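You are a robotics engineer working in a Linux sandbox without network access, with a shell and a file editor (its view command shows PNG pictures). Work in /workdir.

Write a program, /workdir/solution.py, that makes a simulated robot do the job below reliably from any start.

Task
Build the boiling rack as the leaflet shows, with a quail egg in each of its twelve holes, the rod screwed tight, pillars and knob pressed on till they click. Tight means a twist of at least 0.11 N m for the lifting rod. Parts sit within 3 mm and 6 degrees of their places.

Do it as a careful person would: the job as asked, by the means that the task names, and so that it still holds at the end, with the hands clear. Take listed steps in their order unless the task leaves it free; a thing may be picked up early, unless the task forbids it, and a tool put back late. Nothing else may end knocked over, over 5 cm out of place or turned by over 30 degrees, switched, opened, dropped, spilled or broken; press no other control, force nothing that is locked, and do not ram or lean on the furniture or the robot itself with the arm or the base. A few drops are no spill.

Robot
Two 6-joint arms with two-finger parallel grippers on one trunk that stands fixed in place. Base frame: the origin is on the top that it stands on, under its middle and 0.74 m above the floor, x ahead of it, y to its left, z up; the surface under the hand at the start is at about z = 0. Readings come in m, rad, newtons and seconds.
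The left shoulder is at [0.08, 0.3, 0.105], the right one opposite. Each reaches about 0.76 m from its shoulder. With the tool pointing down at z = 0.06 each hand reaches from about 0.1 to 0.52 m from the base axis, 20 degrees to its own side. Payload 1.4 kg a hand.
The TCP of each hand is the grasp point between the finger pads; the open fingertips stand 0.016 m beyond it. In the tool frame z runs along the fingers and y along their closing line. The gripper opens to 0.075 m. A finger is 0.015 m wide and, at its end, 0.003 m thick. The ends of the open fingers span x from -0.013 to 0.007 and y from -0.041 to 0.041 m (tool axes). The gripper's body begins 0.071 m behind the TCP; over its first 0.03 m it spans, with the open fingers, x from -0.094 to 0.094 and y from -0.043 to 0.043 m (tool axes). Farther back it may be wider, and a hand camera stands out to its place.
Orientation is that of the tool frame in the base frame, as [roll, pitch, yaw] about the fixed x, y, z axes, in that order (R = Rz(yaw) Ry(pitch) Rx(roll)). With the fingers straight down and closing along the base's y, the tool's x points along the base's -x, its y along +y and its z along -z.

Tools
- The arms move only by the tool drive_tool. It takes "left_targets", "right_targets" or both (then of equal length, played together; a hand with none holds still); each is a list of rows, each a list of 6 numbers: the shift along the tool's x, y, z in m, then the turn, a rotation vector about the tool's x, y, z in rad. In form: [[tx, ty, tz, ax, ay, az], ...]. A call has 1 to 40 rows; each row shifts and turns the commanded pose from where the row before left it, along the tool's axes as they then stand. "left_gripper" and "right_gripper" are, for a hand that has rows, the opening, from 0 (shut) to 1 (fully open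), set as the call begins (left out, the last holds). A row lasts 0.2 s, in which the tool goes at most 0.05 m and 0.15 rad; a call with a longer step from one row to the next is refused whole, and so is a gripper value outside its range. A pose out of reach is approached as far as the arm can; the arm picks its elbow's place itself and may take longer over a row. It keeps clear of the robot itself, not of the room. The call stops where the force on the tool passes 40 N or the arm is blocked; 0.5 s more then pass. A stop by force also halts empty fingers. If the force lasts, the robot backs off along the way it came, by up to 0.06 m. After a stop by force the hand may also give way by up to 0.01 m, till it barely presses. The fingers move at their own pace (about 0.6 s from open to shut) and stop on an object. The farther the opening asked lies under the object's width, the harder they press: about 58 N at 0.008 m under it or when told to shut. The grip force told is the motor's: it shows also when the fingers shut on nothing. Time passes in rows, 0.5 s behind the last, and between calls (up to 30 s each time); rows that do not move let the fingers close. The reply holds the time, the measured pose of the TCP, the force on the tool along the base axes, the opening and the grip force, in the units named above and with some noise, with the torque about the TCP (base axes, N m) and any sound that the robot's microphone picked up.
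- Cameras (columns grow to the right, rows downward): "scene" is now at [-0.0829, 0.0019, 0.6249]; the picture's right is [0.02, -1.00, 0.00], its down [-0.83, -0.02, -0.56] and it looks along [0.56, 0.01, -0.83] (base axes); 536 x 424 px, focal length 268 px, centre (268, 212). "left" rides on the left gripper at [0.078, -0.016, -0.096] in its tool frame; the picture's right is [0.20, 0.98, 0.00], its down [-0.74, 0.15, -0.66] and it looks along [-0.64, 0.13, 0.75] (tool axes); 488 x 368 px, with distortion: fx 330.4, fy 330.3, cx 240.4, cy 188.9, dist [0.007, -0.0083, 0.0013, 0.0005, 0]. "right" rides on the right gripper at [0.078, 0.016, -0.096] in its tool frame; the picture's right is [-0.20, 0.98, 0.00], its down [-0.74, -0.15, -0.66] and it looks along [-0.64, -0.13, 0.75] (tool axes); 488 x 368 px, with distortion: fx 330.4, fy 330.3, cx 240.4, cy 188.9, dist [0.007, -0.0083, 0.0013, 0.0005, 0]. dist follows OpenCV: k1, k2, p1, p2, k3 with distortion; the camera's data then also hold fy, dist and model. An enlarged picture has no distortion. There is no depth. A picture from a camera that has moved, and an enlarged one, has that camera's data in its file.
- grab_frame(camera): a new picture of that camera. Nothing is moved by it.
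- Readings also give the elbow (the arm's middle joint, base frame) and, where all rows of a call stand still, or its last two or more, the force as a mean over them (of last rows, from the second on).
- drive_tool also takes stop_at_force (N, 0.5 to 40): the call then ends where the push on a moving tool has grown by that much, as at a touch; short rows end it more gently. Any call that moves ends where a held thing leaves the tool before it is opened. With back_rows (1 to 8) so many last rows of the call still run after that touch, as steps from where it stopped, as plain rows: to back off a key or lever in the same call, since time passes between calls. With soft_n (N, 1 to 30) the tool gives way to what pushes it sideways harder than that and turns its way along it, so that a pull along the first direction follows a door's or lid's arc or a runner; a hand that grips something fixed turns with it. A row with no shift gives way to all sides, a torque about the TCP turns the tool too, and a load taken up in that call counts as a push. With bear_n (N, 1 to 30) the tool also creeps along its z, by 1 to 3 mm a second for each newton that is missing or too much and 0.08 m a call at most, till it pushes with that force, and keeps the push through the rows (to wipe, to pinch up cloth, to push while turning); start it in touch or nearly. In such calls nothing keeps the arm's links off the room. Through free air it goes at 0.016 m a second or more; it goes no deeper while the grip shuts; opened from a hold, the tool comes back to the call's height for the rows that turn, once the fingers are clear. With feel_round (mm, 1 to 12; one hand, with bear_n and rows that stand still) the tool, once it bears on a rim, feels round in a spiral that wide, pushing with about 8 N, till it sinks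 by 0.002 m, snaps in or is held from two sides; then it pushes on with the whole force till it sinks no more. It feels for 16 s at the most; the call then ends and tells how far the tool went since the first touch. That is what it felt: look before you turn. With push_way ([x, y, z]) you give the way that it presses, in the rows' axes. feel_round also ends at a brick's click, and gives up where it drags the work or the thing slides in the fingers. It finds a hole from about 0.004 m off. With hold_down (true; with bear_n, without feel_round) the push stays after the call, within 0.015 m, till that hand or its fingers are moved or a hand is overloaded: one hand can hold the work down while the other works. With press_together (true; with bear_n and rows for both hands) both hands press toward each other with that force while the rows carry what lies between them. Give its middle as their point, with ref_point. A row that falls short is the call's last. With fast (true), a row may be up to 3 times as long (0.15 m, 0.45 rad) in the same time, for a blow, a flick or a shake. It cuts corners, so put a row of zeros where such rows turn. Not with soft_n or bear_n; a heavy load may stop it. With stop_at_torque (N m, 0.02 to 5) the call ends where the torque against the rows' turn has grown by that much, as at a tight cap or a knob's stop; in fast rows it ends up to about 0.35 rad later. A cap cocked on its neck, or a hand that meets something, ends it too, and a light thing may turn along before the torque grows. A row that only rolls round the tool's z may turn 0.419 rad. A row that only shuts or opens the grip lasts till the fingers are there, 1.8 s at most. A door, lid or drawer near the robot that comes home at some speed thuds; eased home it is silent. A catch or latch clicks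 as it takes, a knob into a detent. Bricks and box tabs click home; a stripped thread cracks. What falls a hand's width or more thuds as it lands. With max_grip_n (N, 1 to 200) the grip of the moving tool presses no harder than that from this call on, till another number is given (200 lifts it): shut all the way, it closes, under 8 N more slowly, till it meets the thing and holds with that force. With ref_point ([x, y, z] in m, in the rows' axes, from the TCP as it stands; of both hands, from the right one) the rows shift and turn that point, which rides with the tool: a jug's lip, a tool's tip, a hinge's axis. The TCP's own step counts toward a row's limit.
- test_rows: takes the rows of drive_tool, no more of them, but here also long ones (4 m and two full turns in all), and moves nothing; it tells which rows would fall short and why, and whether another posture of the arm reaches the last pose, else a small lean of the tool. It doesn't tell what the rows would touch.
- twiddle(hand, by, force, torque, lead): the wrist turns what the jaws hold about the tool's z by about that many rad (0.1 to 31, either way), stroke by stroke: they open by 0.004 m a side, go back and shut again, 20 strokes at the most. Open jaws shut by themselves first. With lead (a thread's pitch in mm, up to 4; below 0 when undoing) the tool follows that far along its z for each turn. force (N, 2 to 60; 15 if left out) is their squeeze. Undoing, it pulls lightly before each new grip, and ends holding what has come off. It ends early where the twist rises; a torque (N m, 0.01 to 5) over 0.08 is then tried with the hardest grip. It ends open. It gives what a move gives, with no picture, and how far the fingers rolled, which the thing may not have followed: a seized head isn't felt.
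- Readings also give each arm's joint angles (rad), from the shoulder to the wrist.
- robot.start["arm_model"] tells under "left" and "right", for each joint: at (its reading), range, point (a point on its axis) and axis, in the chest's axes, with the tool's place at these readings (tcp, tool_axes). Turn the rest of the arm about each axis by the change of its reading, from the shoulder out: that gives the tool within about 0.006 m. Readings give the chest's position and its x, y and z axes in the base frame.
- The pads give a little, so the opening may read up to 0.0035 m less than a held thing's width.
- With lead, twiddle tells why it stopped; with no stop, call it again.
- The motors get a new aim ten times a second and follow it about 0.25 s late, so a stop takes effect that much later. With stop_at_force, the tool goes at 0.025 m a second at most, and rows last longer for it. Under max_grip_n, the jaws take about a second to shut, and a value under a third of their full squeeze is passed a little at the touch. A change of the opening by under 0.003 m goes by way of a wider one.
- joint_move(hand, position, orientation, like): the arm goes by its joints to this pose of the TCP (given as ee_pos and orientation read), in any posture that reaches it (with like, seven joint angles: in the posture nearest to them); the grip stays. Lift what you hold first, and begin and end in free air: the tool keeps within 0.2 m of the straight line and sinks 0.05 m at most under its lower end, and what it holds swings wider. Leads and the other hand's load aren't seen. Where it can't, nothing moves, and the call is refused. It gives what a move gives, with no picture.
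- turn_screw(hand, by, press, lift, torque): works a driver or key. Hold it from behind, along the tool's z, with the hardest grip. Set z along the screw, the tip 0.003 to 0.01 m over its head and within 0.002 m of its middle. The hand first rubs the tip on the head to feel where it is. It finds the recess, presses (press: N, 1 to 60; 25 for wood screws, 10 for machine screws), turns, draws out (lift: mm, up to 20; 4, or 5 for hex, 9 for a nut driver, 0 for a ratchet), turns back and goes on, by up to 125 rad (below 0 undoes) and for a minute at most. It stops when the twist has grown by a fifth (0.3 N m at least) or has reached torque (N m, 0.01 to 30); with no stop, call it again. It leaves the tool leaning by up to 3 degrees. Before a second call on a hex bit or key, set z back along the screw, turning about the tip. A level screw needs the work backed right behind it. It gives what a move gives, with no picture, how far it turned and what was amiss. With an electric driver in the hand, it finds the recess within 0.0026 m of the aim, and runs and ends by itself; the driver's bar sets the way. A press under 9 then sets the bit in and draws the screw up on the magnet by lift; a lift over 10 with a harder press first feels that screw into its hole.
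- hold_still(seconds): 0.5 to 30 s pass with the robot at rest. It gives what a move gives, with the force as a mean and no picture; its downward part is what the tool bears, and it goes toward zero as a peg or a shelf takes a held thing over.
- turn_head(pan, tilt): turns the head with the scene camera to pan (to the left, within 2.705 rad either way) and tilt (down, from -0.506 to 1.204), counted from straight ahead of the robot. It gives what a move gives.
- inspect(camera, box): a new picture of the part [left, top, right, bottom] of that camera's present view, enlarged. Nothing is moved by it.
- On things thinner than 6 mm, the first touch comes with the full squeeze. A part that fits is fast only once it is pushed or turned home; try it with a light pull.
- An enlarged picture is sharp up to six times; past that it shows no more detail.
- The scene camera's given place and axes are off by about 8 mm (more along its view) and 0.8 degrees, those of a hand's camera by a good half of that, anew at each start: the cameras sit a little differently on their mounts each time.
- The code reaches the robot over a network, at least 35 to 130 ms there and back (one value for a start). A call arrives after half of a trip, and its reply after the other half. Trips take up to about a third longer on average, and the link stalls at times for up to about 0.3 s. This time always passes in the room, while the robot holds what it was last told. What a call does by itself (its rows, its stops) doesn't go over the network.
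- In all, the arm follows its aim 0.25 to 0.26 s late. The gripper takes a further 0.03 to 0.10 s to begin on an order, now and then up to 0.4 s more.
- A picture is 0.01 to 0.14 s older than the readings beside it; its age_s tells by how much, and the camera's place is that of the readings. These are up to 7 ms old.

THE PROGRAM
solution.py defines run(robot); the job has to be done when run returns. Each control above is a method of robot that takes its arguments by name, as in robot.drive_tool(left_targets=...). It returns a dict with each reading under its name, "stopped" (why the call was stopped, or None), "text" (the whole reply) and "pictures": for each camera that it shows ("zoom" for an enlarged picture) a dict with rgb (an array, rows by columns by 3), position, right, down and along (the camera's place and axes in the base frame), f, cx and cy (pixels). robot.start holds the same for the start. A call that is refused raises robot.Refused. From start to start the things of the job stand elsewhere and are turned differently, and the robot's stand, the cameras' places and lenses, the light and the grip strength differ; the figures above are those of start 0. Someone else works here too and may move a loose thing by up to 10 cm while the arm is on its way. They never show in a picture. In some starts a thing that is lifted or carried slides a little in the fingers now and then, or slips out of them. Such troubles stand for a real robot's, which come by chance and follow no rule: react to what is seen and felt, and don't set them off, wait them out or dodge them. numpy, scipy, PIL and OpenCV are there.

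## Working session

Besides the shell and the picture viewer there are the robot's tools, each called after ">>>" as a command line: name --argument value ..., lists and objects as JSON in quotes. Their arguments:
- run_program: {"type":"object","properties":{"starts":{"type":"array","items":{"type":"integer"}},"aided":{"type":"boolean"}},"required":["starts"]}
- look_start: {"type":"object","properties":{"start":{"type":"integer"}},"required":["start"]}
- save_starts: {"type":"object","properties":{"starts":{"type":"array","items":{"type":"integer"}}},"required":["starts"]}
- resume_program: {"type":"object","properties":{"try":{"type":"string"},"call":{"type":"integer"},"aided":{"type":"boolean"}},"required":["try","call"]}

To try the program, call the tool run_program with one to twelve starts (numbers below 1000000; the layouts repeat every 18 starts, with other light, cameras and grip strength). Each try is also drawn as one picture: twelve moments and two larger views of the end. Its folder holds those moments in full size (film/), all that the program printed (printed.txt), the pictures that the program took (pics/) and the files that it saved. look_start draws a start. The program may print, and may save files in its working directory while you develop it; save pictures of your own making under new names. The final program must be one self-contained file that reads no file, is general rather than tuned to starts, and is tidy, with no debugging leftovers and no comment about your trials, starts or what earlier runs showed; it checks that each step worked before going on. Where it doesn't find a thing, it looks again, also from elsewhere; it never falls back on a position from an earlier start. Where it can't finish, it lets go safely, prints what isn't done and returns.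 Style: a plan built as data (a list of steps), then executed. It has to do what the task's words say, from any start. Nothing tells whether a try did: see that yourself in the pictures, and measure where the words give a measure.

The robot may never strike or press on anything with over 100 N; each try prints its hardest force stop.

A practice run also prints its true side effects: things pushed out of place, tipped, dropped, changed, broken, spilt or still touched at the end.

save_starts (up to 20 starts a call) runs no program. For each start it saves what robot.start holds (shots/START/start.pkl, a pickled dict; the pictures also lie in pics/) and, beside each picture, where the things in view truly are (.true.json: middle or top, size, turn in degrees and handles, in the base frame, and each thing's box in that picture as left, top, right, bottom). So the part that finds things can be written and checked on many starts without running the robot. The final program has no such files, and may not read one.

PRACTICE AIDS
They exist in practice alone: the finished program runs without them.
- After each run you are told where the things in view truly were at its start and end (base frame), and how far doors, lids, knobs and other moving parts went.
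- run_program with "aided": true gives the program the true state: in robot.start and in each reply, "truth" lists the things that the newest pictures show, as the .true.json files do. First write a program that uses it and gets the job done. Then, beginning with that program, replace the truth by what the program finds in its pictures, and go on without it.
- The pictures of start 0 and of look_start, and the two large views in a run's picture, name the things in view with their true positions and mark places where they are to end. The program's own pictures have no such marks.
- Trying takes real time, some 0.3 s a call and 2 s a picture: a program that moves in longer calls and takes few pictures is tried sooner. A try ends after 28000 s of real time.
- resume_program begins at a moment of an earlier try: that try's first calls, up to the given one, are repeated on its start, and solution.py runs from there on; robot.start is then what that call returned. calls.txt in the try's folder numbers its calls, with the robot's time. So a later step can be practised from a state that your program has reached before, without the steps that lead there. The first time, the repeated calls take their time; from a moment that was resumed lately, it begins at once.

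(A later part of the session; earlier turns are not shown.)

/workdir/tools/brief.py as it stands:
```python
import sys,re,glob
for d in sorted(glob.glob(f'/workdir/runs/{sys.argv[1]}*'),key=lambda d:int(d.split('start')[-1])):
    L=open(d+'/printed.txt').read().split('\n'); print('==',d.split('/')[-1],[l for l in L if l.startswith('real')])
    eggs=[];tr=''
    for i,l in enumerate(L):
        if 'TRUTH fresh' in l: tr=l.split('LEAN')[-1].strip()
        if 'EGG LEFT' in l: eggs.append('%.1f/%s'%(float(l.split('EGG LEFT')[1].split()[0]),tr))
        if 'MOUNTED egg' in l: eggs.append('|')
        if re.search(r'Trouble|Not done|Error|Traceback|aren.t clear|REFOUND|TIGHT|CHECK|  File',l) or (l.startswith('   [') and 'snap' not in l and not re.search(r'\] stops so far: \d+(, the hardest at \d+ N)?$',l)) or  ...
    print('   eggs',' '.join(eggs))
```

```bash
cd /workdir; cp -r src /tmp/src_029; python3 tools/brief.py 029 200 | head -80; ls tries | tail -14
```

```text
== 029_start218 ['real 2521 cpu 304 calls 916']
   Trouble in the step 'press the three pillars onto the base': the pillar has slid to the fingertips
    166: REFOUND base [1.49 1.06 0. 0. 0. 0.37]
    170: REFOUND upper tier [-0.01 -0.01 0. 0. 0. -0. ]
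    441: travel left option 16 cost 3.034
    452: travel left option 16 cost 3.158
    709: TIGHT [ 0.36 -1.62 0. ]
    825: travel left option 16 cost 2.051
   eggs 0.4/ | 0.6/ | 2.0/ | 1.1/ | 1.0/ | 1.3/ | 1.1/ | 0.3/ | 1.1/ | 0.9/ | 1.2/ | 0.6/ |
== 029_start224 ['real 4082 cpu 490 calls 1479']
    770: TIGHT [-3.58 -4. 0. ]
    864: travel left option 16 cost 2.261
   Trouble in the step 'press the knob onto the rod': the knob doesn't go into its place
    1007: REFOUND upper tier [0.75 3.29 0. 0. 0. 0. ]
   Trouble in the step 'press the knob onto the rod': the knob doesn't go into its place
    1096: REFOUND upper tier [-0.47 3.12 0. 0. 0. -0.15]
   Trouble in the step 'press the knob onto the rod': the knob doesn't go into its place
    1201: REFOUND upper tier [0.16 3.35 0. 0. 0. 0.08]
   Trouble in the step 'press the knob onto the rod': the knob doesn't go into its place
    1300: REFOUND upper tier [0.63 4.04 0. 0. 0. 0.06]
   Trouble in the step 'press the knob onto the rod': the knob doesn't go into its place
    1396: REFOUND upper tier [-1.8 0.52 0. 0. 0. 0.31]
   Trouble in the step 'press the knob onto the rod': the knob doesn't go into its place
   Not done: press the knob onto the rod
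   eggs 0.2/ | 4.3/ 0.4/ | 0.4/ | 2.6/ | 1.3/ | 0.4/ | 1.0/ | 0.1/ | 0.8/ | 0.7/ | 1.0/ | 1.1/ |
== 029_start225 ['real 2139 cpu 237 calls 738']
    558: TIGHT [ 0.5 -0.3 0. ]
   eggs 0.6/ | 0.4/ | 0.6/ | 1.4/ | 0.8/ | 0.2/ | 0.5/ | 1.2/ | 0.8/ | 0.9/ | 1.7/ | 0.5/ |
== 029_start227 ['real 2561 cpu 321 calls 815']
    112: travel right option 16 cost 3.95
    615: TIGHT [-0.14 -1.73 0. ]
   eggs 2.1/ | 1.8/ | 2.2/ | 0.6/ | 1.1/ | 0.6/ | 0.9/ | 1.3/ | 0.6/ | 0.7/ | 1.0/ | 1.2/ |
== 029_start228 ['real 2264 cpu 264 calls 777']
    268: travel left option 16 cost 2.31
    374: travel left option 16 cost 2.512
    572: TIGHT [ 0.28 -1.01 0. ]
   eggs 0.8/ | 0.5/ | 0.6/ | 0.4/ | 2.5/ | 0.3/ | 0.4/ | 1.4/ | 0.8/ | 0.1/ | 4.6/ 1.4/ | 1.1/ |
== 029_start229 ['real 2317 cpu 256 calls 850']
    345: travel left option 16 cost 3.233
    664: TIGHT [ 0.24 -0.91 0. ]
   eggs 0.5/ | 1.1/ | 0.5/ | 0.9/ | 0.5/ | 4.9/ 0.8/ | 0.8/ | 1.4/ | 1.0/ | 0.3/ | 0.5/ | 1.3/ |
== 029_start233 ['real 2858 cpu 345 calls 1009']
    308: travel right option 16 cost 3.084
    352: travel left option 16 cost 4.287
    369: travel left option 16 cost 4.566
    720: TIGHT [ 0.4 -0.3 0. ]
    872: travel right option 16 cost 2.216
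   Trouble in the step 'stand six eggs in the upper tier': the rack isn't where it was
    885: REFOUND upper tier [0.53 1.21 0. 0. 0. 0.41]
   Trouble in the step 'stand six eggs in the upper tier': the rack isn't where it was
    923: REFOUND upper tier [2.25 0.84 0. 0. 0. 0.68]
   eggs 0.5/ | 0.3/ | 0.3/ | 0.9/ | 0.4/ | 0.9/ | 1.5/ | 0.6/ | 1.3/ | 1.7/ | 2.8/ | 1.2/ |
== 029_start234 ['real 2352 cpu 268 calls 820']
    616: TIGHT [-0.27 -1. 0. ]
   Trouble in the step 'press the knob onto the rod': the knob isn't where it should be
    774: REFOUND upper tier [1.51 3.61 0. 0. 0. 0.08]
   eggs 0.3/ | 0.2/ | 4.5/ 2.6/ | 0.7/ | 1.0/ | 1.5/ | 0.9/ | 0.8/ | 0.9/ | 2.5/ | 0.5/ | 0.8/ |
== 029_start235 ['real 3104 cpu 462 calls 995']
   Trouble in the step 'look the table over': the head camera doesn't find the base
    [807 drive_tool] stopped in row 4 (left hand): the torque grew by the amount asked; the commanded pose is now the measured one
    813: TIGHT [ 0.04 -0.79 0. ]
   eggs 1.9/ | 0.4/ | 0.9/ | 0.9/ | 6.2/ 0.8/ | 0.9/ | 0.4/ | 0.2/ | 0.8/ | 0.3/ | 2.6/ | 0.7/ |
== 029_start239 ['real 2690 cpu 446 calls 795']
    115: travel left option 16 cost 10.665
    145: travel left option 16 cost 13.259
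    399: travel right option 16 cost 2.34
    632: TIGHT [ 0. -0.65 0. ]
   eggs 1.1/ | 0.4/ | 0.7/ | 0.4/ | 0.5/ | 0.5/ | 0.7/ | 0.4/ | 3.0/ | 2.1/ | 1.0/ | 1.6/ |
== 029_start242 ['real 2598 cpu 343 calls 782']
    [556 drive_tool] stopped in row 19 (left hand): the torque grew by the amount asked; the commanded pose is now the measured one
    562: TIGHT [-1.17 -0.44 0. ]
    668: travel left option 16 cost 2.143
   eggs 1.1/ | 1.3/ | 2.8/ | 1.4/ | 0.5/ | 1.2/ | 2.6/ | 1.2/ | 0.8/ | 2.9/ | 0.3/ | 0.9/ |
== 029_start250 ['real 2461 cpu 317 calls 786']
    [171 drive_tool] stopped in row 7 (left hand): the held thing left the tool; the commanded pose is now the measured one
   Trouble in the step 'press the three pillars onto the base': the left arm was stopped on its way
    180: REFOUND base [ 0.12 -1.63 0. 0. 0. 0.08]
    184: REFOUND upper tier [-0.01 0.05 0. 0. 0. 0.02]
    422: travel left option 16 cost 2.25
    615: TIGHT [ 0.43 -0.2 0. ]ls: cannot access 'tries': No such file or directory
```

```bash
cd /workdir; cat tools/show.sh; tools/show.sh 029_start224 740 1110 "candidate\|stops so" 200
```

```text
#!/bin/bash
# show.sh RUN FROM TO : log lines between two call numbers
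awk -v a=$2 -v b=$3 '{ if (match($0,/^ +\[?[0-9]+[: ]/)) { s=substr($0,RSTART,RLENGTH); gsub(/[^0-9]/,"",s); n=s+0 } if (n>=a && n<=b) print }' /workdir/runs/$1/printed.txt | grep -v "${4:-candidate}" | tr -s ' ' | cut -c1-${5:-175}
 741: sight upper tier share 0.942 293 [-0.32 0.98 1.41 -0.7 0. -0.03]
 741: fine 52.5 left 6.481 twist 0.081 growth 0.009 rack -0.028 lag 7.643
 743: sight upper tier share 0.959 282 [-0.12 -0.16 1.12 -0.76 -0.07 -0.15]
 743: fine 60.0 left 6.481 twist 0.103 growth 0.031 rack -0.15 lag 7.312
 745: sight upper tier share 0.989 276 [ 0.17 0.99 1.35 -0.74 -0.06 0.05]
 745: fine 67.5 left 6.481 twist 0.033 growth -0.039 rack 0.053 lag 7.522
 747: sight upper tier share 0.992 258 [-0.49 0.43 1.43 -0.72 0.15 0. ]
 747: fine 75.0 left 6.481 twist 0.049 growth -0.023 rack 0.004 lag 7.577
 749: sight upper tier share 0.979 275 [ 0.4 0.17 1.76 -0.78 0.1 0.06]
 749: fine 82.5 left 6.481 twist 0.039 growth -0.033 rack 0.061 lag 7.87
 751: sight upper tier share 0.946 297 [ 0.15 0.74 1.62 -0.74 0.1 -0.02]
 751: fine 90.0 left 6.481 twist 0.101 growth 0.029 rack -0.02 lag 7.728
 753: sight upper tier share 0.94 283 [ 0.18 0.85 1.36 -0.66 0.19 0.14]
 753: fine 97.5 left 6.481 twist 0.085 growth 0.013 rack 0.138 lag 7.442
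 755: sight upper tier share 0.909 308 [ 0.04 0.24 1.4 -0.69 0.08 -0.19]
 755: fine 105.0 left 6.481 twist 0.115 growth 0.042 rack -0.192 lag 7.458
 757: sight upper tier share 0.937 295 [-0.37 0.04 1.67 -0.84 0.21 -0.03]
 757: fine 112.5 left 6.481 twist 0.091 growth 0.019 rack -0.028 lag 7.679
 759: sight upper tier share 0.962 282 [ 0.49 0.56 1.49 -0.84 0.25 0.06]
 759: fine 120.0 left 6.481 twist 0.132 growth 0.06 rack 0.057 lag 7.495
 761: sight upper tier share 0.975 277 [-0.22 0.59 2.07 -0.94 0.21 -0.09]
 761: fine 127.5 left 6.481 twist 0.243 growth 0.171 rack -0.087 lag 8.042
 763: sight upper tier share 0.97 256 [ 0.35 0.46 1.97 -0.91 0.18 -0.84]
 763: fine 135.0 left 6.481 twist 0.371 growth 0.299 rack -0.837 lag 7.873
 765: sight upper tier share 0.945 258 [-1.38 -0.35 1.95 -0.85 0.26 -7.06]
 765: fine 142.5 left 6.481 twist 0.316 growth 0.244 rack -7.059 lag 7.832
 770: wider 0.844 0.943 [-0.07 0.1 0.11 -0. -0. 0. ]
 770: see rod share 0.538 121 agree 0.307 off [ 1.29 -1.62 -3.26 -0. 0. -0. ] pinch [-4.82 0.94 13.86]
 770: TIGHT [-3.58 -4. 0. ]
Done: screw the rod tight
 771: saved None
 771: plan egg [ 0.27 -0.21 0.02] 1.367 right [15. 0.] [0.26 0.01 0.06]
 774: see egg share 0.953 143 agree 0.596 off [-3.86 -0.68 -1.97 -0. -0. 0. ] pinch [ 8.8 -0.88 61.81]
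 776: see egg share 0.862 144 agree 0.626 off [-0.99 0.35 0.13 -0. -0. 0. ] pinch [ 3.29 -0.97 12.77]
 776: pick error [ 4.29 -0.97 1.27] turned 0.0
 778: see egg share 0.823 130 agree 0.605 off [ 0.22 -0.91 -0.48 0. -0. 0. ] pinch [ 0.15 -0.74 12.15]
 778: speckles 0.0 0.939
 778: pick error [ 1.15 -0.74 0.64] turned 0.234
 780: see egg share 0.803 122 agree 0.607 off [ 0.09 0.05 0.19 0. -0. 0. ] pinch [-1.18 -0.48 10.92]
 780: speckles 0.0 0.904
 780: pick error [-0.18 -0.48 -0.59] turned 0.16
 781: gripped 26.1 12.8
 783: see egg share 0.825 118 agree 0.567 off [-0.16 1.5 -0.13 0. 0. 0. ] pinch [-1.53 0.47 11.04]
 783: speckles 0.429 0.766
 785: see egg share 0.671 96 agree 0.506 off [-0.2 0.05 0.31 -0. -0. 0. ] pinch [-1.46 0.49 10.88]
 785: speckles 1.481 0.869
 786: line up [2.18 1.43] air 35.282 turn [-1.71 0.84 0. ]
 788: sight upper tier share 0.742 144 [-1.23 1.59 -1.63 -0.13 -0.13 0.32]
 788: line up [-0.65 0.22] air 3.513 turn [ 0.15 -0.06 0. ]
 790: sight upper tier share 0.774 144 [ 0.11 0.18 -1.75 -0.08 0.07 -0.06]
 790: set in [-0.01 0.2 0.1 ] turn [ 0.58 -0.12 0. ] lag 4.961 slop 4.792
 792: see egg share 0.875 133 agree 0.586 off [-0.04 -0.21 0.5 -0. -0. 0. ] pinch [-0.27 -0.75 10.37]
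 792: speckles 0.971 0.922
 793: sight upper tier share 0.749 143 [ 0.3 -0.21 -1.53 -0.1 0.1 -0.06]
 793: EGG LEFT 0.971 0.226 None
 794: MOUNTED egg None
 794: plan egg [ 0.32 -0.2 0.02] 2.155 right [15. 12.] [ 0.22 -0. 0.06]
 796: see egg share 0.79 98 agree 0.563 off [-2.71 -0.44 -2.91 -0. 0. -0. ] pinch [15.8 -0.32 61.85]
 798: see egg share 0.756 93 agree 0.54 off [-1.99 0.16 0.05 0. 0. -0. ] pinch [ 0.6 0.85 11.25]
 798: pick error [ 1.6 0.85 -0.25] turned 0.0
 800: see egg share 0.776 97 agree 0.574 off [-0.13 0.79 0.91 0. 0. -0. ] pinch [ 0.18 0.36 10.88]
 800: speckles 0.672 0.989
 800: pick error [ 0.88 0.28 -0.31] turned 0.046
 801: gripped 25.7 9.5
 803: see egg share 0.797 114 agree 0.558 off [-0.02 0.13 -0. 0. -0. -0. ] pinch [-0.16 0.33 11.2 ]
 803: speckles 0.578 0.883
 805: see egg share 0.762 109 agree 0.507 off [ 0.01 0.01 -0.09 0. 0. -0. ] pinch [ 0.06 0.42 11.04]
 805: speckles 0.521 0.856
 806: line up [0.57 0.93] air 31.401 turn [ 0.17 -0.38 0. ]
 808: line up [-0.08 -0.43] air 7.148 turn [-0.17 -0.07 0. ]
 810: line up [0.35 0.43] air 2.237 turn [-0.11 -0.11 0. ]
 812: set in [-0.36 -0.64 0.68] turn [-0.42 0.12 0. ] lag 4.451 slop 4.617
 814: see egg share 0.888 119 agree 0.65 off [ 0.18 -0.44 0.95 0. 0. -0. ] pinch [-0.25 0.41 8.71]
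 814: speckles 0.14 0.864
 815: EGG LEFT 0.14 0.208 None
 816: MOUNTED egg None
 816: plan egg [0.17 0.28 0.02] 7.94 left [ 30. -16.] [0.28 0.06 0.06]
 816: plan egg [0.21 0.31 0.02] 4.019 left [300. -16.] [0.28 0.06 0.06]
 816: plan egg [0.24 0.27 0.02] 3.221 left [ 0. -16.] [0.28 0.06 0.06]
 819: see egg share 0.946 140 agree 0.577 off [-2.09 0.86 0.61 0. -0. 0. ] pinch [-7.07 1.83 56.08]
 821: see egg share 0.868 145 agree 0.568 off [ 0.08 -0.07 -0.16 0. -0. -0. ] pinch [ 1.41 -0.45 12.16]
 821: pick error [ 2.41 -0.45 0.66] turned 0.0
 823: see egg share 0.874 146 agree 0.599 off [-0.41 -0.99 -0. 0. -0. -0. ] pinch [ 0.77 -1.35 10.31]
 823: speckles 0.0 0.986
 823: pick error [ 1.76 -1.34 -1.18] turned 0.713
 825: see egg share 0.892 149 agree 0.607 off [-0.46 0.37 -0.04 0. -0. -0. ] pinch [ 0.13 0.07 10.85]
 825: speckles 0.0 0.96
 825: pick error [ 1.13 0.07 -0.66] turned 1.112
 826: gripped 25.7 11.6
 828: see egg share 0.985 135 agree 0.664 off [-0.02 -0.27 -0.31 -0. -0. 0. ] pinch [ 0.1 -0.5 11.16]
 828: speckles 0.138 0.917
 830: see egg share 0.993 137 agree 0.654 off [ 0.02 -0. -0.01 -0. -0. 0. ] pinch [ 0.01 -0.47 11.27]
 830: speckles 1.075 0.9
 831: line up [-2.88 -1.89] air 34.291 turn [0.31 0.93 0. ]
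 833: line up [-2.82 -0.95] air 5.963 turn [0.23 0.3 0. ]
 835: line up [-0.07 -0.84] air 2.393 turn [0.01 0.09 0. ]
 837: set in [-0.1 0.02 0.19] turn [0.47 0.05 0. ] lag 4.29 slop 4.288
 839: see egg share 0.928 155 agree 0.623 off [-0.39 0.04 0.45 0. -0. -0. ] pinch [ 0.44 -0.91 9.27]
 839: speckles 0.842 0.9
 840: EGG LEFT 0.842 0.47 None
 841: MOUNTED egg None
 841: plan egg [ 0.26 -0.16 0.02] 1.417 right [30. 0.] [0.18 0.03 0.06]
 844: see egg share 0.872 130 agree 0.607 off [-4.25 0.28 -2.68 0. -0. 0. ] pinch [ 6.08 4.28 60.77]
 847: see egg share 0.784 131 agree 0.604 off [-0.94 -0.42 0.64 0. -0. 0. ] pinch [ 1.17 -0.03 9.72]
 847: pick error [ 2.17 -0.03 -1.78] turned 0.0
 849: see egg share 0.737 123 agree 0.565 off [-0.61 0.17 0.44 0. 0. 0. ] pinch [ 0.41 0.17 11.02]
 849: speckles 0.3 0.98
 849: pick error [ 1.4 0.17 -0.47] turned 0.115
 850: gripped 25.7 12.7
 852: see egg share 0.776 111 agree 0.576 off [ 0.64 0.42 -0.62 -0. -0. 0. ] pinch [-0.37 0.3 11.65]
 852: speckles 0.683 0.808
 854: see egg share 0.817 116 agree 0.528 off [-0.05 0.13 -0.24 0. -0. 0. ] pinch [-0.39 0.26 11.78]
 854: speckles 0.767 0.893
 855: line up [ 5.85 -0.43] air 33.178 turn [-0.12 0.44 0. ]
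 857: line up [ 0.95 -0.17] air 4.901 turn [-0.27 0.11 0. ]
 859: set in [ 0.35 -0.56 0.78] turn [-0.51 0.18 0. ] lag 3.928 slop 4.691
 861: see egg share 0.731 122 agree 0.545 off [ 0.19 -0.3 0.65 0. -0. 0. ] pinch [-0.22 0.09 10.85]
 861: speckles 0.723 0.921
 862: EGG LEFT 0.723 0.783 None
 863: MOUNTED egg None
 863: plan egg [0.21 0.31 0.02] 4.07 left [300. -16.] [0.24 0.09 0.06]
 863: plan egg [0.17 0.28 0.02] 8.025 left [ 30. -16.] [0.24 0.09 0.06]
 864: travel left option 16 cost 2.261
 866: see egg share 0.818 121 agree 0.563 off [-1.79 -1.54 1.4 -0. 0. 0. ] pinch [-10.97 0.81 55.25]
 868: see egg share 0.886 148 agree 0.562 off [ 0.03 -0.04 -0.12 -0. -0. 0. ] pinch [-0.1 2.41 11.87]
 868: pick error [0.9 2.41 0.37] turned 0.0
 870: see egg share 0.952 159 agree 0.59 off [-0.43 0.48 0.07 -0. -0. -0. ] pinch [ 0.19 0.38 11.16]
 870: speckles 0.3 0.984
 870: pick error [ 1.17 0.39 -0.32] turned 0.182
 871: gripped 26.1 11.9
 873: see egg share 0.806 112 agree 0.571 off [-0.56 -0.4 -0.51 -0. 0. 0. ] pinch [-0.04 -0.39 11.66]
 873: speckles 0.402 0.946
 875: see egg share 0.841 116 agree 0.539 off [ 0.01 -0.08 0.25 0. -0. 0. ] pinch [ 0.04 -0.44 11.5 ]
 875: speckles 1.13 0.9
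 876: line up [-1.46 0.44] air 34.942 turn [ 1.05 0.17 -0. ]
 878: line up [-0.57 -0.11] air 4.923 turn [ 0.22 -0.27 0. ]
 880: set in [ 0.29 0.07 -0.18] turn [ 0.14 -0.7 0. ] lag 5.044 slop 4.024
 882: see egg share 0.892 149 agree 0.57 off [-0.2 0.32 0.02 -0. -0. 0. ] pinch [ 0.03 -0.23 10.31]
 882: speckles 1.044 0.914
 883: EGG LEFT 1.044 0.441 None
 884: MOUNTED egg None
 884: plan egg [0.17 0.28 0.02] 8.533 left [ 30. -16.] [0.19 0.08 0.06]
 886: see egg share 0.905 134 agree 0.614 off [-3.8 1.13 1.01 0. 0. -0. ] pinch [-11.56 4.12 57.62]
 888: see egg share 0.856 143 agree 0.636 off [-0.25 -0.92 0.01 0. 0. -0. ] pinch [-3.28 -1.94 13.01]
 888: pick error [-2.28 -1.94 1.51] turned 0.0
 890: see egg share 0.76 127 agree 0.629 off [ 0.03 -0.15 -0.42 0. 0. -0. ] pinch [-1.01 -0.04 11.47]
 890: speckles 0.4 0.939
 890: pick error [ 0.02 -0.1 -0.2 ] turned 0.055
 891: gripped 26.0 6.1
 893: see egg share 0.921 128 agree 0.64 off [ 0.1 -0.03 -0.15 0. -0. -0. ] pinch [-0.99 -0.3 11.45]
 893: speckles 0.282 0.861
 893: travel left option 16 cost 1.11
 895: see egg share 0.799 111 agree 0.58 off [ 0.03 0.06 0.19 -0. 0. -0. ] pinch [-0.94 -0.34 11.33]
 895: speckles 1.254 0.701
 896: line up [ 2.17 -2.59] air 32.08 turn [0.03 0.57 0. ]
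 898: sight upper tier share 0.748 98 [ 2.03 2.05 1.97 -0.96 1.38 0.17]
 898: line up [0.88 0.12] air 4.767 turn [-0.08 0.4 0. ]
 900: sight upper tier share 0.703 83 [ 0.97 0.1 1.87 -1.04 1.57 -0.11]
 900: set in [-0.17 -0.14 0.14] turn [-0.16 0.6 0. ] lag 4.4 slop 4.188
 902: see egg share 0.928 155 agree 0.635 off [ 0.02 0.08 0.61 -0. -0. 0. ] pinch [-0.54 -0.29 9.95]
 902: speckles 1.109 0.757
 903: sight upper tier share 0.72 85 [ 1.32 0.88 2.08 -1.16 1.37 -0.08]
 903: EGG LEFT 1.109 0.436 None
 904: MOUNTED egg None
Done: stand six eggs in the upper tier
 904: saved None
 904: plan knob [ 0.38 -0.11 0.01] inf
 904: plan knob [ 0.38 -0.11 0.01] 4.195 left [180. -36.] [0.33 0.28 0. ]
 904: plan knob [0.33 0.28 0.01] 2.42 left [ 0. 24.] [0.23 0.04 0.13]
 904: plan knob [ 0.38 -0.11 0.01] 2.637 left [180. -54.] [0.33 0.18 0.01]
 904: plan knob [ 0.38 -0.11 0.01] 3.211 right [180. -28.] [ 0.28 -0.38 0. ]
 904: plan knob [ 0.28 -0.38 0.01] 3.202 right [270. 30.] [0.23 0.04 0.13]
 904: plan knob [ 0.38 -0.11 0.01] 1.606 right [180. -75.] [ 0.33 -0.28 0.01]
 904: plan knob [ 0.38 -0.11 0.01] 3.157 right [180. -28.] [ 0.17 -0.15 0. ]
 904: plan knob [ 0.17 -0.15 0.01] 2.185 left [285. 12.] [0.23 0.04 0.13]
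 904: plan knob [ 0.38 -0.11 0.01] 1.569 right [180. -75.] [ 0.17 -0.15 0.01]
 907: see knob share 0.943 362 agree 0.576 off [-2.32 -2.07 -1.86 0. 0. -1.11] pinch [28.9 -1.76 39.91]
 909: see knob share 0.693 318 agree 0.479 off [-0.63 -1.25 -0.88 0. 0. 0.27] pinch [-2.31 1.3 6.8 ]
 909: pick error [-1.31 1.3 -0.2 ] turned 0.0
 911: see knob share 0.678 311 agree 0.47 off [-0.34 0.71 0.29 0. 0. 0.22] pinch [-2.37 1.19 6.58]
 911: pick error [-1.37 1.19 -0.42] turned 0.128
 913: see knob share 0.684 314 agree 0.462 off [0.01 0.05 0.05 0. 0. 0.02] pinch [-2.15 1.19 6.78]
 913: pick error [-1.15 1.19 -0.22] turned 0.115
 915: see knob share 0.726 332 agree 0.479 off [ 0.05 -0.07 -0.4 0. 0. 0.21] pinch [-1.25 0.51 7.22]
 915: pick error [-0.25 0.51 0.22] turned 0.127
 916: gripped 30.6 58.9
 918: see knob share 0.858 338 agree 0.435 off [ 0.09 -0.75 -0.5 0.18 1.45 -0.64] pinch [-1.13 0.45 7.2 ]
 920: see knob share 0.921 363 agree 0.556 off [-0.02 0.02 0.05 0.06 0.02 0. ] pinch [-1.1 0.45 7.15]
 923: plan knob [ 0.18 -0.15 0.01] 2.184 left [285. 12.] [0.23 0.04 0.13]
 926: see knob share 0.726 347 agree 0.418 off [ 1.56 0.51 6.79 -0. 0. 0. ] pinch [ 6.26 1.06 40.92]
 928: see knob share 0.574 330 agree 0.43 off [-0.25 0.14 0.36 -0. 0. -0. ] pinch [-0.05 0.62 9.27]
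 928: pick error [0.95 0.62 2.27] turned 0.0
 931: wider 0.979 1.015 [-0.1 0.19 0.17 0. 0. 0. ]
 931: see knob share 0.559 314 agree 0.42 off [ 0.05 -0.09 -0.06 -0. 0. -0. ] pinch [-2.03 0.58 6.13]
 931: pick error [-1.03 0.58 -0.87] turned 0.17
 932: gripped 30.4 58.8
 934: see knob share 0.803 399 agree 0.519 off [-1.07 -0.87 -0.67 -1.43 0.63 0. ] pinch [-2.39 -0.38 6.02]
 936: see knob share 0.794 397 agree 0.502 off [ 0.04 -0.02 0.01 -0.04 -0.08 -0. ] pinch [-2.41 -0.37 6.02]
 937: sight upper tier share 0.759 110 [ 4.51 0.89 2.41 -1.05 0.19 0.27]
 937: line up [6.92 5.53] air 19.184 turn [-1.17 -0.04 0. ]
 939: line up [ 1.06 -0.91] air 4.259 turn [-0.36 -0.22 0. ]
 941: line up [-0.16 -0.64] air 4.625 turn [-0.04 -0.02 0. ]
 943: set in [ -0.09 -0.7 -10.21] turn [ 0.95 0.39 -0. ] lag 5.841 slop 4.21
 945: set in [ -0.31 -0.97 -10.15] turn [ 1.5 0.5 -0. ] lag 7.953 slop 4.223
 947: set in [ -0.3 -0.48 -10.18] turn [ 1.44 0.62 -0. ] lag 10.79 slop 4.233
 949: see knob share 0.796 398 agree 0.503 off [-0.03 0.03 0.03 0.03 0.02 0. ] pinch [-2.4 -0.38 5.98]
 950: line up [-1.19 -0.22] air 7.014 turn [ 1.79 0.49 -0. ]
 952: line up [-0.11 -0.43] air 3.691 turn [-0.09 0.2 0. ]
 954: set in [ -0.81 0.36 -10.18] turn [ 0.58 0.5 -0. ] lag 5.913 slop 4.193
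 956: set in [ -0.78 0.5 -10.08] turn [ 0.96 0.96 -0. ] lag 8.111 slop 4.222
 958: set in [ -0.8 0.3 -10.23] turn [ 1.57 1.46 -0. ] lag 10.666 slop 4.259
 960: see knob share 0.798 399 agree 0.5 off [ 0. 0.01 -0. 0.03 -0.01 -0. ] pinch [-2.4 -0.38 5.98]
 961: line up [-1.38 -0.72] air 6.543 turn [ 1.59 1.37 -0. ]
 963: line up [-0.87 -0.28] air 3.225 turn [-0.26 0.51 0. ]
 965: line up [-0.32 -0.14] air 3.232 turn [-0.23 0.42 0. ]
 967: set in [ 0.07 0.97 -10.13] turn [ 0.28 0.86 -0. ] lag 5.743 slop 4.205
 969: set in [ -0.27 0.52 -10.24] turn [ 1.16 0.84 -0. ] lag 7.457 slop 4.22
 971: set in [ -0.27 0.59 -10.16] turn [ 1.47 1.09 -0. ] lag 10.116 slop 4.237
 973: see knob share 0.799 397 agree 0.5 off [ 0.01 0.02 -0. 0.05 -0.01 -0. ] pinch [-2.4 -0.38 5.99]
 974: sight upper tier share 0.797 102 [ 0.97 -0.27 2.62 -1.19 0.36 -0.14]
 974: line up [1.25 0.15] air 5.993 turn [ 1.12 1.14 -0. ]
 976: line up [-0.05 -0.38] air 3.777 turn [ 1.25 1.13 -0. ]
 978: set in [ -1.9 1.26 -10.37] turn [ 2.05 1.6 -0. ] lag 5.887 slop 4.296
 980: set in [ -1.65 1.24 -10.6 ] turn [ 2.86 2.31 -0. ] lag 8.337 slop 4.345
 982: set in [ -1.73 1.18 -10.71] turn [ 3.53 2.86 -0. ] lag 10.668 slop 4.38
 984: see knob share 0.775 386 agree 0.518 off [-0.1 0.06 0.05 0.03 0.1 0. ] pinch [-2.34 -0.41 5.91]
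 985: sight upper tier share 0.767 89 [ 1.57 1.05 1.63 -1.26 0.33 -0.11]
 985: line up [-0.06 2.85] air 5.9 turn [ 3.2 2.77 -0. ]
 987: line up [1.81 1.68] air 5.111 turn [ 0.3 -0.19 0. ]
 989: line up [-0.64 0.39] air 5.131 turn [ 0.57 -0.11 0. ]
 991: line up [ 0.11 -0.06] air 3.391 turn [ 0.08 -0.15 0. ]
 993: set in [ -0.51 -0.32 -10.23] turn [ 1.43 0.29 -0. ] lag 5.494 slop 4.214
 995: set in [ -0.35 0.03 -10.21] turn [ 1.75 0.55 -0. ] lag 8.454 slop 4.243
 997: set in [ -0.37 0.25 -10.28] turn [ 1.93 0.67 -0. ] lag 10.568 slop 4.257
 999: see knob share 0.81 400 agree 0.506 off [ 0.09 -0.03 -0.05 0.05 -0.09 0. ] pinch [-2.4 -0.38 5.98]
Trouble in the step 'press the knob onto the rod': the knob doesn't go into its place
 1007: REFOUND upper tier [0.75 3.29 0. 0. 0. 0. ]
 1010: see knob share 0.796 394 agree 0.494 off [ 0.02 -0.01 -0.01 0.01 -0.04 0. ] pinch [-2.41 -0.37 5.99]
 1011: line up [2.19 0.04] air 20.335 turn [-0.67 -0.16 0. ]
 1013: line up [0.78 0.21] air 4.147 turn [-0.39 -0.12 0. ]
 1015: set in [ 0.84 0.33 -10.11] turn [ 0.49 0.33 -0. ] lag 5.54 slop 4.186
 1017: set in [ 0.9 0.52 -10.18] turn [ 0.85 0.55 -0. ] lag 7.188 slop 4.198
 1019: set in [ 0.88 0.66 -10.16] turn [ 1.34 0.62 -0. ] lag 9.876 slop 4.228
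 1021: see knob share 0.812 402 agree 0.494 off [-0.02 0.02 0.01 0.04 0.01 -0. ] pinch [-2.39 -0.38 5.97]
 1022: line up [0.62 0.8 ] air 6.31 turn [ 1.18 0.49 -0. ]
 1024: line up [0.15 1.03] air 5.32 turn [ 1.41 0.51 -0. ]
 1026: line up [0.42 0.26] air 3.333 turn [ 1.36 0.39 -0. ]
 1028: set in [ 0.43 0.72 -10.43] turn [ 2.36 0.99 -0. ] lag 5.062 slop 4.291
 1030: set in [ 0.14 0.68 -10.31] turn [ 2.93 1.11 -0. ] lag 6.985 slop 4.308
 1032: set in [ 0.4 1.15 -10.34] turn [ 3.13 1.33 -0. ] lag 9.643 slop 4.328
 1034: see knob share 0.782 387 agree 0.519 off [-0.03 0.02 0.02 0.02 0.03 0. ] pinch [-2.38 -0.39 5.94]
 1035: line up [-0.31 0.13] air 5.075 turn [ 3.09 1.07 -0. ]
 1037: line up [-1.25 -0.87] air 4.664 turn [ 0.84 -0.08 0. ]
 1039: line up [1.44 0.91] air 4.137 turn [ 0.7 -0.3 0. ]
 1041: line up [0.59 0.83] air 5.555 turn [ 0.73 -0.3 0. ]
 1043: line up [0.83 1.24] air 3.846 turn [ 0.42 -0.24 0. ]
 1045: line up [-0.53 0.07] air 3.608 turn [ 0.56 -0.27 0. ]
 1047: set in [ 0.03 0.85 -10.1 ] turn [ 1. 0.15 -0. ] lag 5.378 slop 4.217
 1049: set in [ 0.14 1.04 -10.12] turn [ 1.61 0.5 -0. ] lag 7.662 slop 4.252
 1051: sight upper tier share 0.786 110 [ 1.22 1.45 1.67 -0.68 0.19 0.29]
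 1051: set in [ -0.28 0.78 -10.21] turn [ 2.26 0.45 -0. ] lag 9.826 slop 4.272
 1053: see knob share 0.804 397 agree 0.506 off [ 0.02 0.01 -0.02 0.07 -0.02 -0. ] pinch [-2.38 -0.38 5.96]
 1054: line up [0.43 1.03] air 4.774 turn [ 1.94 0.57 -0. ]
 1056: line up [-1.42 0.26] air 4.266 turn [ 0.13 0.16 -0. ]
 1058: line up [-1.31 0.46] air 4.188 turn [ 0.14 0.08 -0. ]
 1060: line up [-0.64 0.63] air 4.644 turn [ 0.08 0.03 -0. ]
 1062: set in [ -1.17 1.05 -10.15] turn [ 0.69 0.72 -0. ] lag 6.051 slop 4.224
 1064: set in [ -1.33 1.06 -10.27] turn [ 1.39 0.94 -0. ] lag 8.321 slop 4.246
 1066: set in [ -1.3 1.05 -10.26] turn [ 1.91 1.46 -0. ] lag 10.878 slop 4.281
 1068: see knob share 0.78 387 agree 0.5 off [-0.01 0.01 0.01 0.02 0. 0. ] pinch [-2.38 -0.39 5.94]
 1069: line up [-1.29 0.85] air 6.793 turn [ 1.88 1.46 -0. ]
 1071: line up [ 0.37 -0.37] air 3.819 turn [-0.01 0.29 0. ]
 1073: set in [ 0.34 -0.12 -10.18] turn [ 0.2 0.38 -0. ] lag 5.073 slop 4.185
 1075: set in [ -0.14 -0.69 -10.09] turn [ 1. 0.27 -0. ] lag 7.474 slop 4.199
 1077: set in [ -0.22 -0.48 -10.21] turn [ 1.22 0.49 -0. ] lag 9.876 slop 4.225
 1079: see knob share 0.803 396 agree 0.496 off [ 0.02 -0. -0.02 0.04 0. -0. ] pinch [-2.4 -0.37 5.97]
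Trouble in the step 'press the knob onto the rod': the knob doesn't go into its place
 1085: see knob share 0.818 404 agree 0.534 off [ 0.02 -0. -0.03 0.04 -0.04 -0. ] pinch [-2.41 -0.37 6. ]
 1096: REFOUND upper tier [-0.47 3.12 0. 0. 0. -0.15]
 1110: plan knob [ 0.18 -0.15 0.01] 2.231 left [315. 12.] [0.23 0.04 0.13]
```

```bash
cd /workdir; cat src/80*
```

```text
# ---------------------------------------------------------------- the plan

def prepare(room):
    """Clears the head camera's view, surveys the table and calibrates the arms."""
    for posture in (PARKED, LOOKOUTS[0]):
        for arm in room.arms:
            arm.drive([arm.aim + [0, -0.15, -0.05, 0, 0, 0], posture])
        if room.level():
            break
    else:
        raise Trouble("the rack's two plates aren't both in sight")
    room.survey()
    look_elsewhere(room)
    for arm in room.arms:
        if not arm.calibrated:
            calibrate(room, arm)


def choose(room, shape, seat):
    """The next carry toward a seat.

    An arm's parts are kept for the seats on its side. A fallen part is taken as soon as there is room to.
    """
    things, goal = room.loose(shape), room.base.T @ seat
    later = [apply(room.base.T, place) for place in EGG_PLACES if room.vacant(pose(place))] if shape is EGG else []
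    places = [goal[:3, 3]] + [place for place in later if norm(place - goal[:3, 3]) > 0.01]
    if not things:
        raise Trouble(f"no {shape.name} is in sight")
    stretch = np.array([[min(arm.reach(thing.middle) ** 6 + (arm.reach(place) + place[2]) ** 6 for arm in room.arms)
                         for thing in things] for place in places])
    stretch[linear_sum_assignment(stretch)] = 0
    best = Carry(np.inf)
    for index in np.argsort(stretch[0] - [thing.fallen for thing in things]):
        best = min(best, plan_route(room, things[index], goal), key=lambda option: option.cost)
        if best.cost < (8 if things[index].fallen else 3.5):
            break
    if best.cost > 25:
        raise Trouble(f"no hand can take the {shape.name} to its place")
    return best


def fetch(room, shape, seat):
    """Takes a part of this shape in hand, so that it can be set in this seat. Returns the arm."""
    for _ in range(5):
        way = choose(room, shape, seat)
        pick(room, way.arm, way.thing, way.yaw, way.lean)
        if norm(way.goal - room.base.T @ seat) < 1e-6:
            return way.arm
        set_down(room, way.arm, way.goal)
    raise Trouble(f"no grip suits the {shape.name}")


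def mount(room, shape, holder, places, fit):
    """Fits a part of this shape at each of the holder's places that is still vacant, the farthest first."""
    while True:
        frame = inv(room.base.T) @ room.all_of(holder)[0].T
        seats = [frame @ pose(place) for place in places if room.vacant(frame @ pose(place))]
        if not seats:
            return
        seat = max(seats, key=lambda seat: min(arm.reach(apply(room.base.T, seat[:3, 3])) for arm in room.arms))
        arm = next((arm for arm in room.arms if arm.load), None) or fetch(room, shape, seat)
        carry(room, arm, room.base.T @ seat, GRIPS[shape].rise)
        fit(room, arm, seat)
        dbg("MOUNTED", shape.name, dbg_save(room))


def stand_clear(room):
    """Takes the hands out of the way. A hand keeps a part that it still holds."""
    for arm in room.arms:
        arm.rest()
        arm.aim = arm.joints if arm.lag < 0 else arm.aim
        if arm.load and not holds(arm):
            arm.load.T = levelled(arm.load.T, arm.load.taken_from[2, 3])
            release(arm)
        if abs(arm.aim - PARKED).max() > 0.05:
            draw_back(arm, 0.035)
            park(room, arm)


def put_back(room):
    """Sets whatever a hand still holds back where it was taken from."""
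    for arm in filter(holds, room.arms):
        set_down(room, arm, arm.load.taken_from)


def take_stock(room, afresh):
    """After a trouble: finds the rack and all loose parts anew. To start afresh, a held part is put back."""
    stand_clear(room)
    if afresh:
        put_back(room)
        stand_clear(room)
    room.refresh()
    look_elsewhere(room)


PLAN = [
    ("look the table over", prepare, ()),
    ("press the three pillars onto the base", mount, (PILLAR, BASE, PEG_PLACES, press_on)),
    ("stand six eggs in the base", mount, (EGG, BASE, EGG_SEATS, lay_egg)),
    ("lay the upper tier on the pillars", mount, (TIER, BASE, [TIER_SEAT], lay_tier)),
    ("set the rod through the hub", mount, (ROD, BASE, [np.zeros(3)], set_rod)),
    ("screw the rod tight", screw_tight, ()),
    ("stand six eggs in the upper tier", mount, (EGG, TIER, EGG_SEATS, lay_egg)),
    ("press the knob onto the rod", mount, (KNOB, ROD, [KNOB_SEAT], press_on)),
]


def carry_out(room, words, action, arguments):
    """Does one step of the plan, and tries again as long as there is hope. Tells whether it got done."""
    troubles = []
    while troubles.count(len(room.mounted())) < 6:
        try:
            if troubles and action is not prepare:
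                take_stock(room, afresh=troubles.count(len(room.mounted())) in (2, 4))
            action(room, *arguments)
            return True
        except (Trouble, room.robot.Refused) as trouble:
            print(f"Trouble in the step '{words}': {trouble}")
            troubles.append(len(room.mounted()))
    return False


def run(robot):
    room, todo = Room(robot), list(PLAN)
    while todo and carry_out(room, *todo[0]):
        print(f"Done: {todo.pop(0)[0]}")
        dbg("saved", dbg_save(room))
    try:
        put_back(room)
        stand_clear(room)
    except (Trouble, robot.Refused) as trouble:
        print(f"The hands aren't clear: {trouble}")
    for words, _, _ in todo:
        print(f"Not done: {words}")
```

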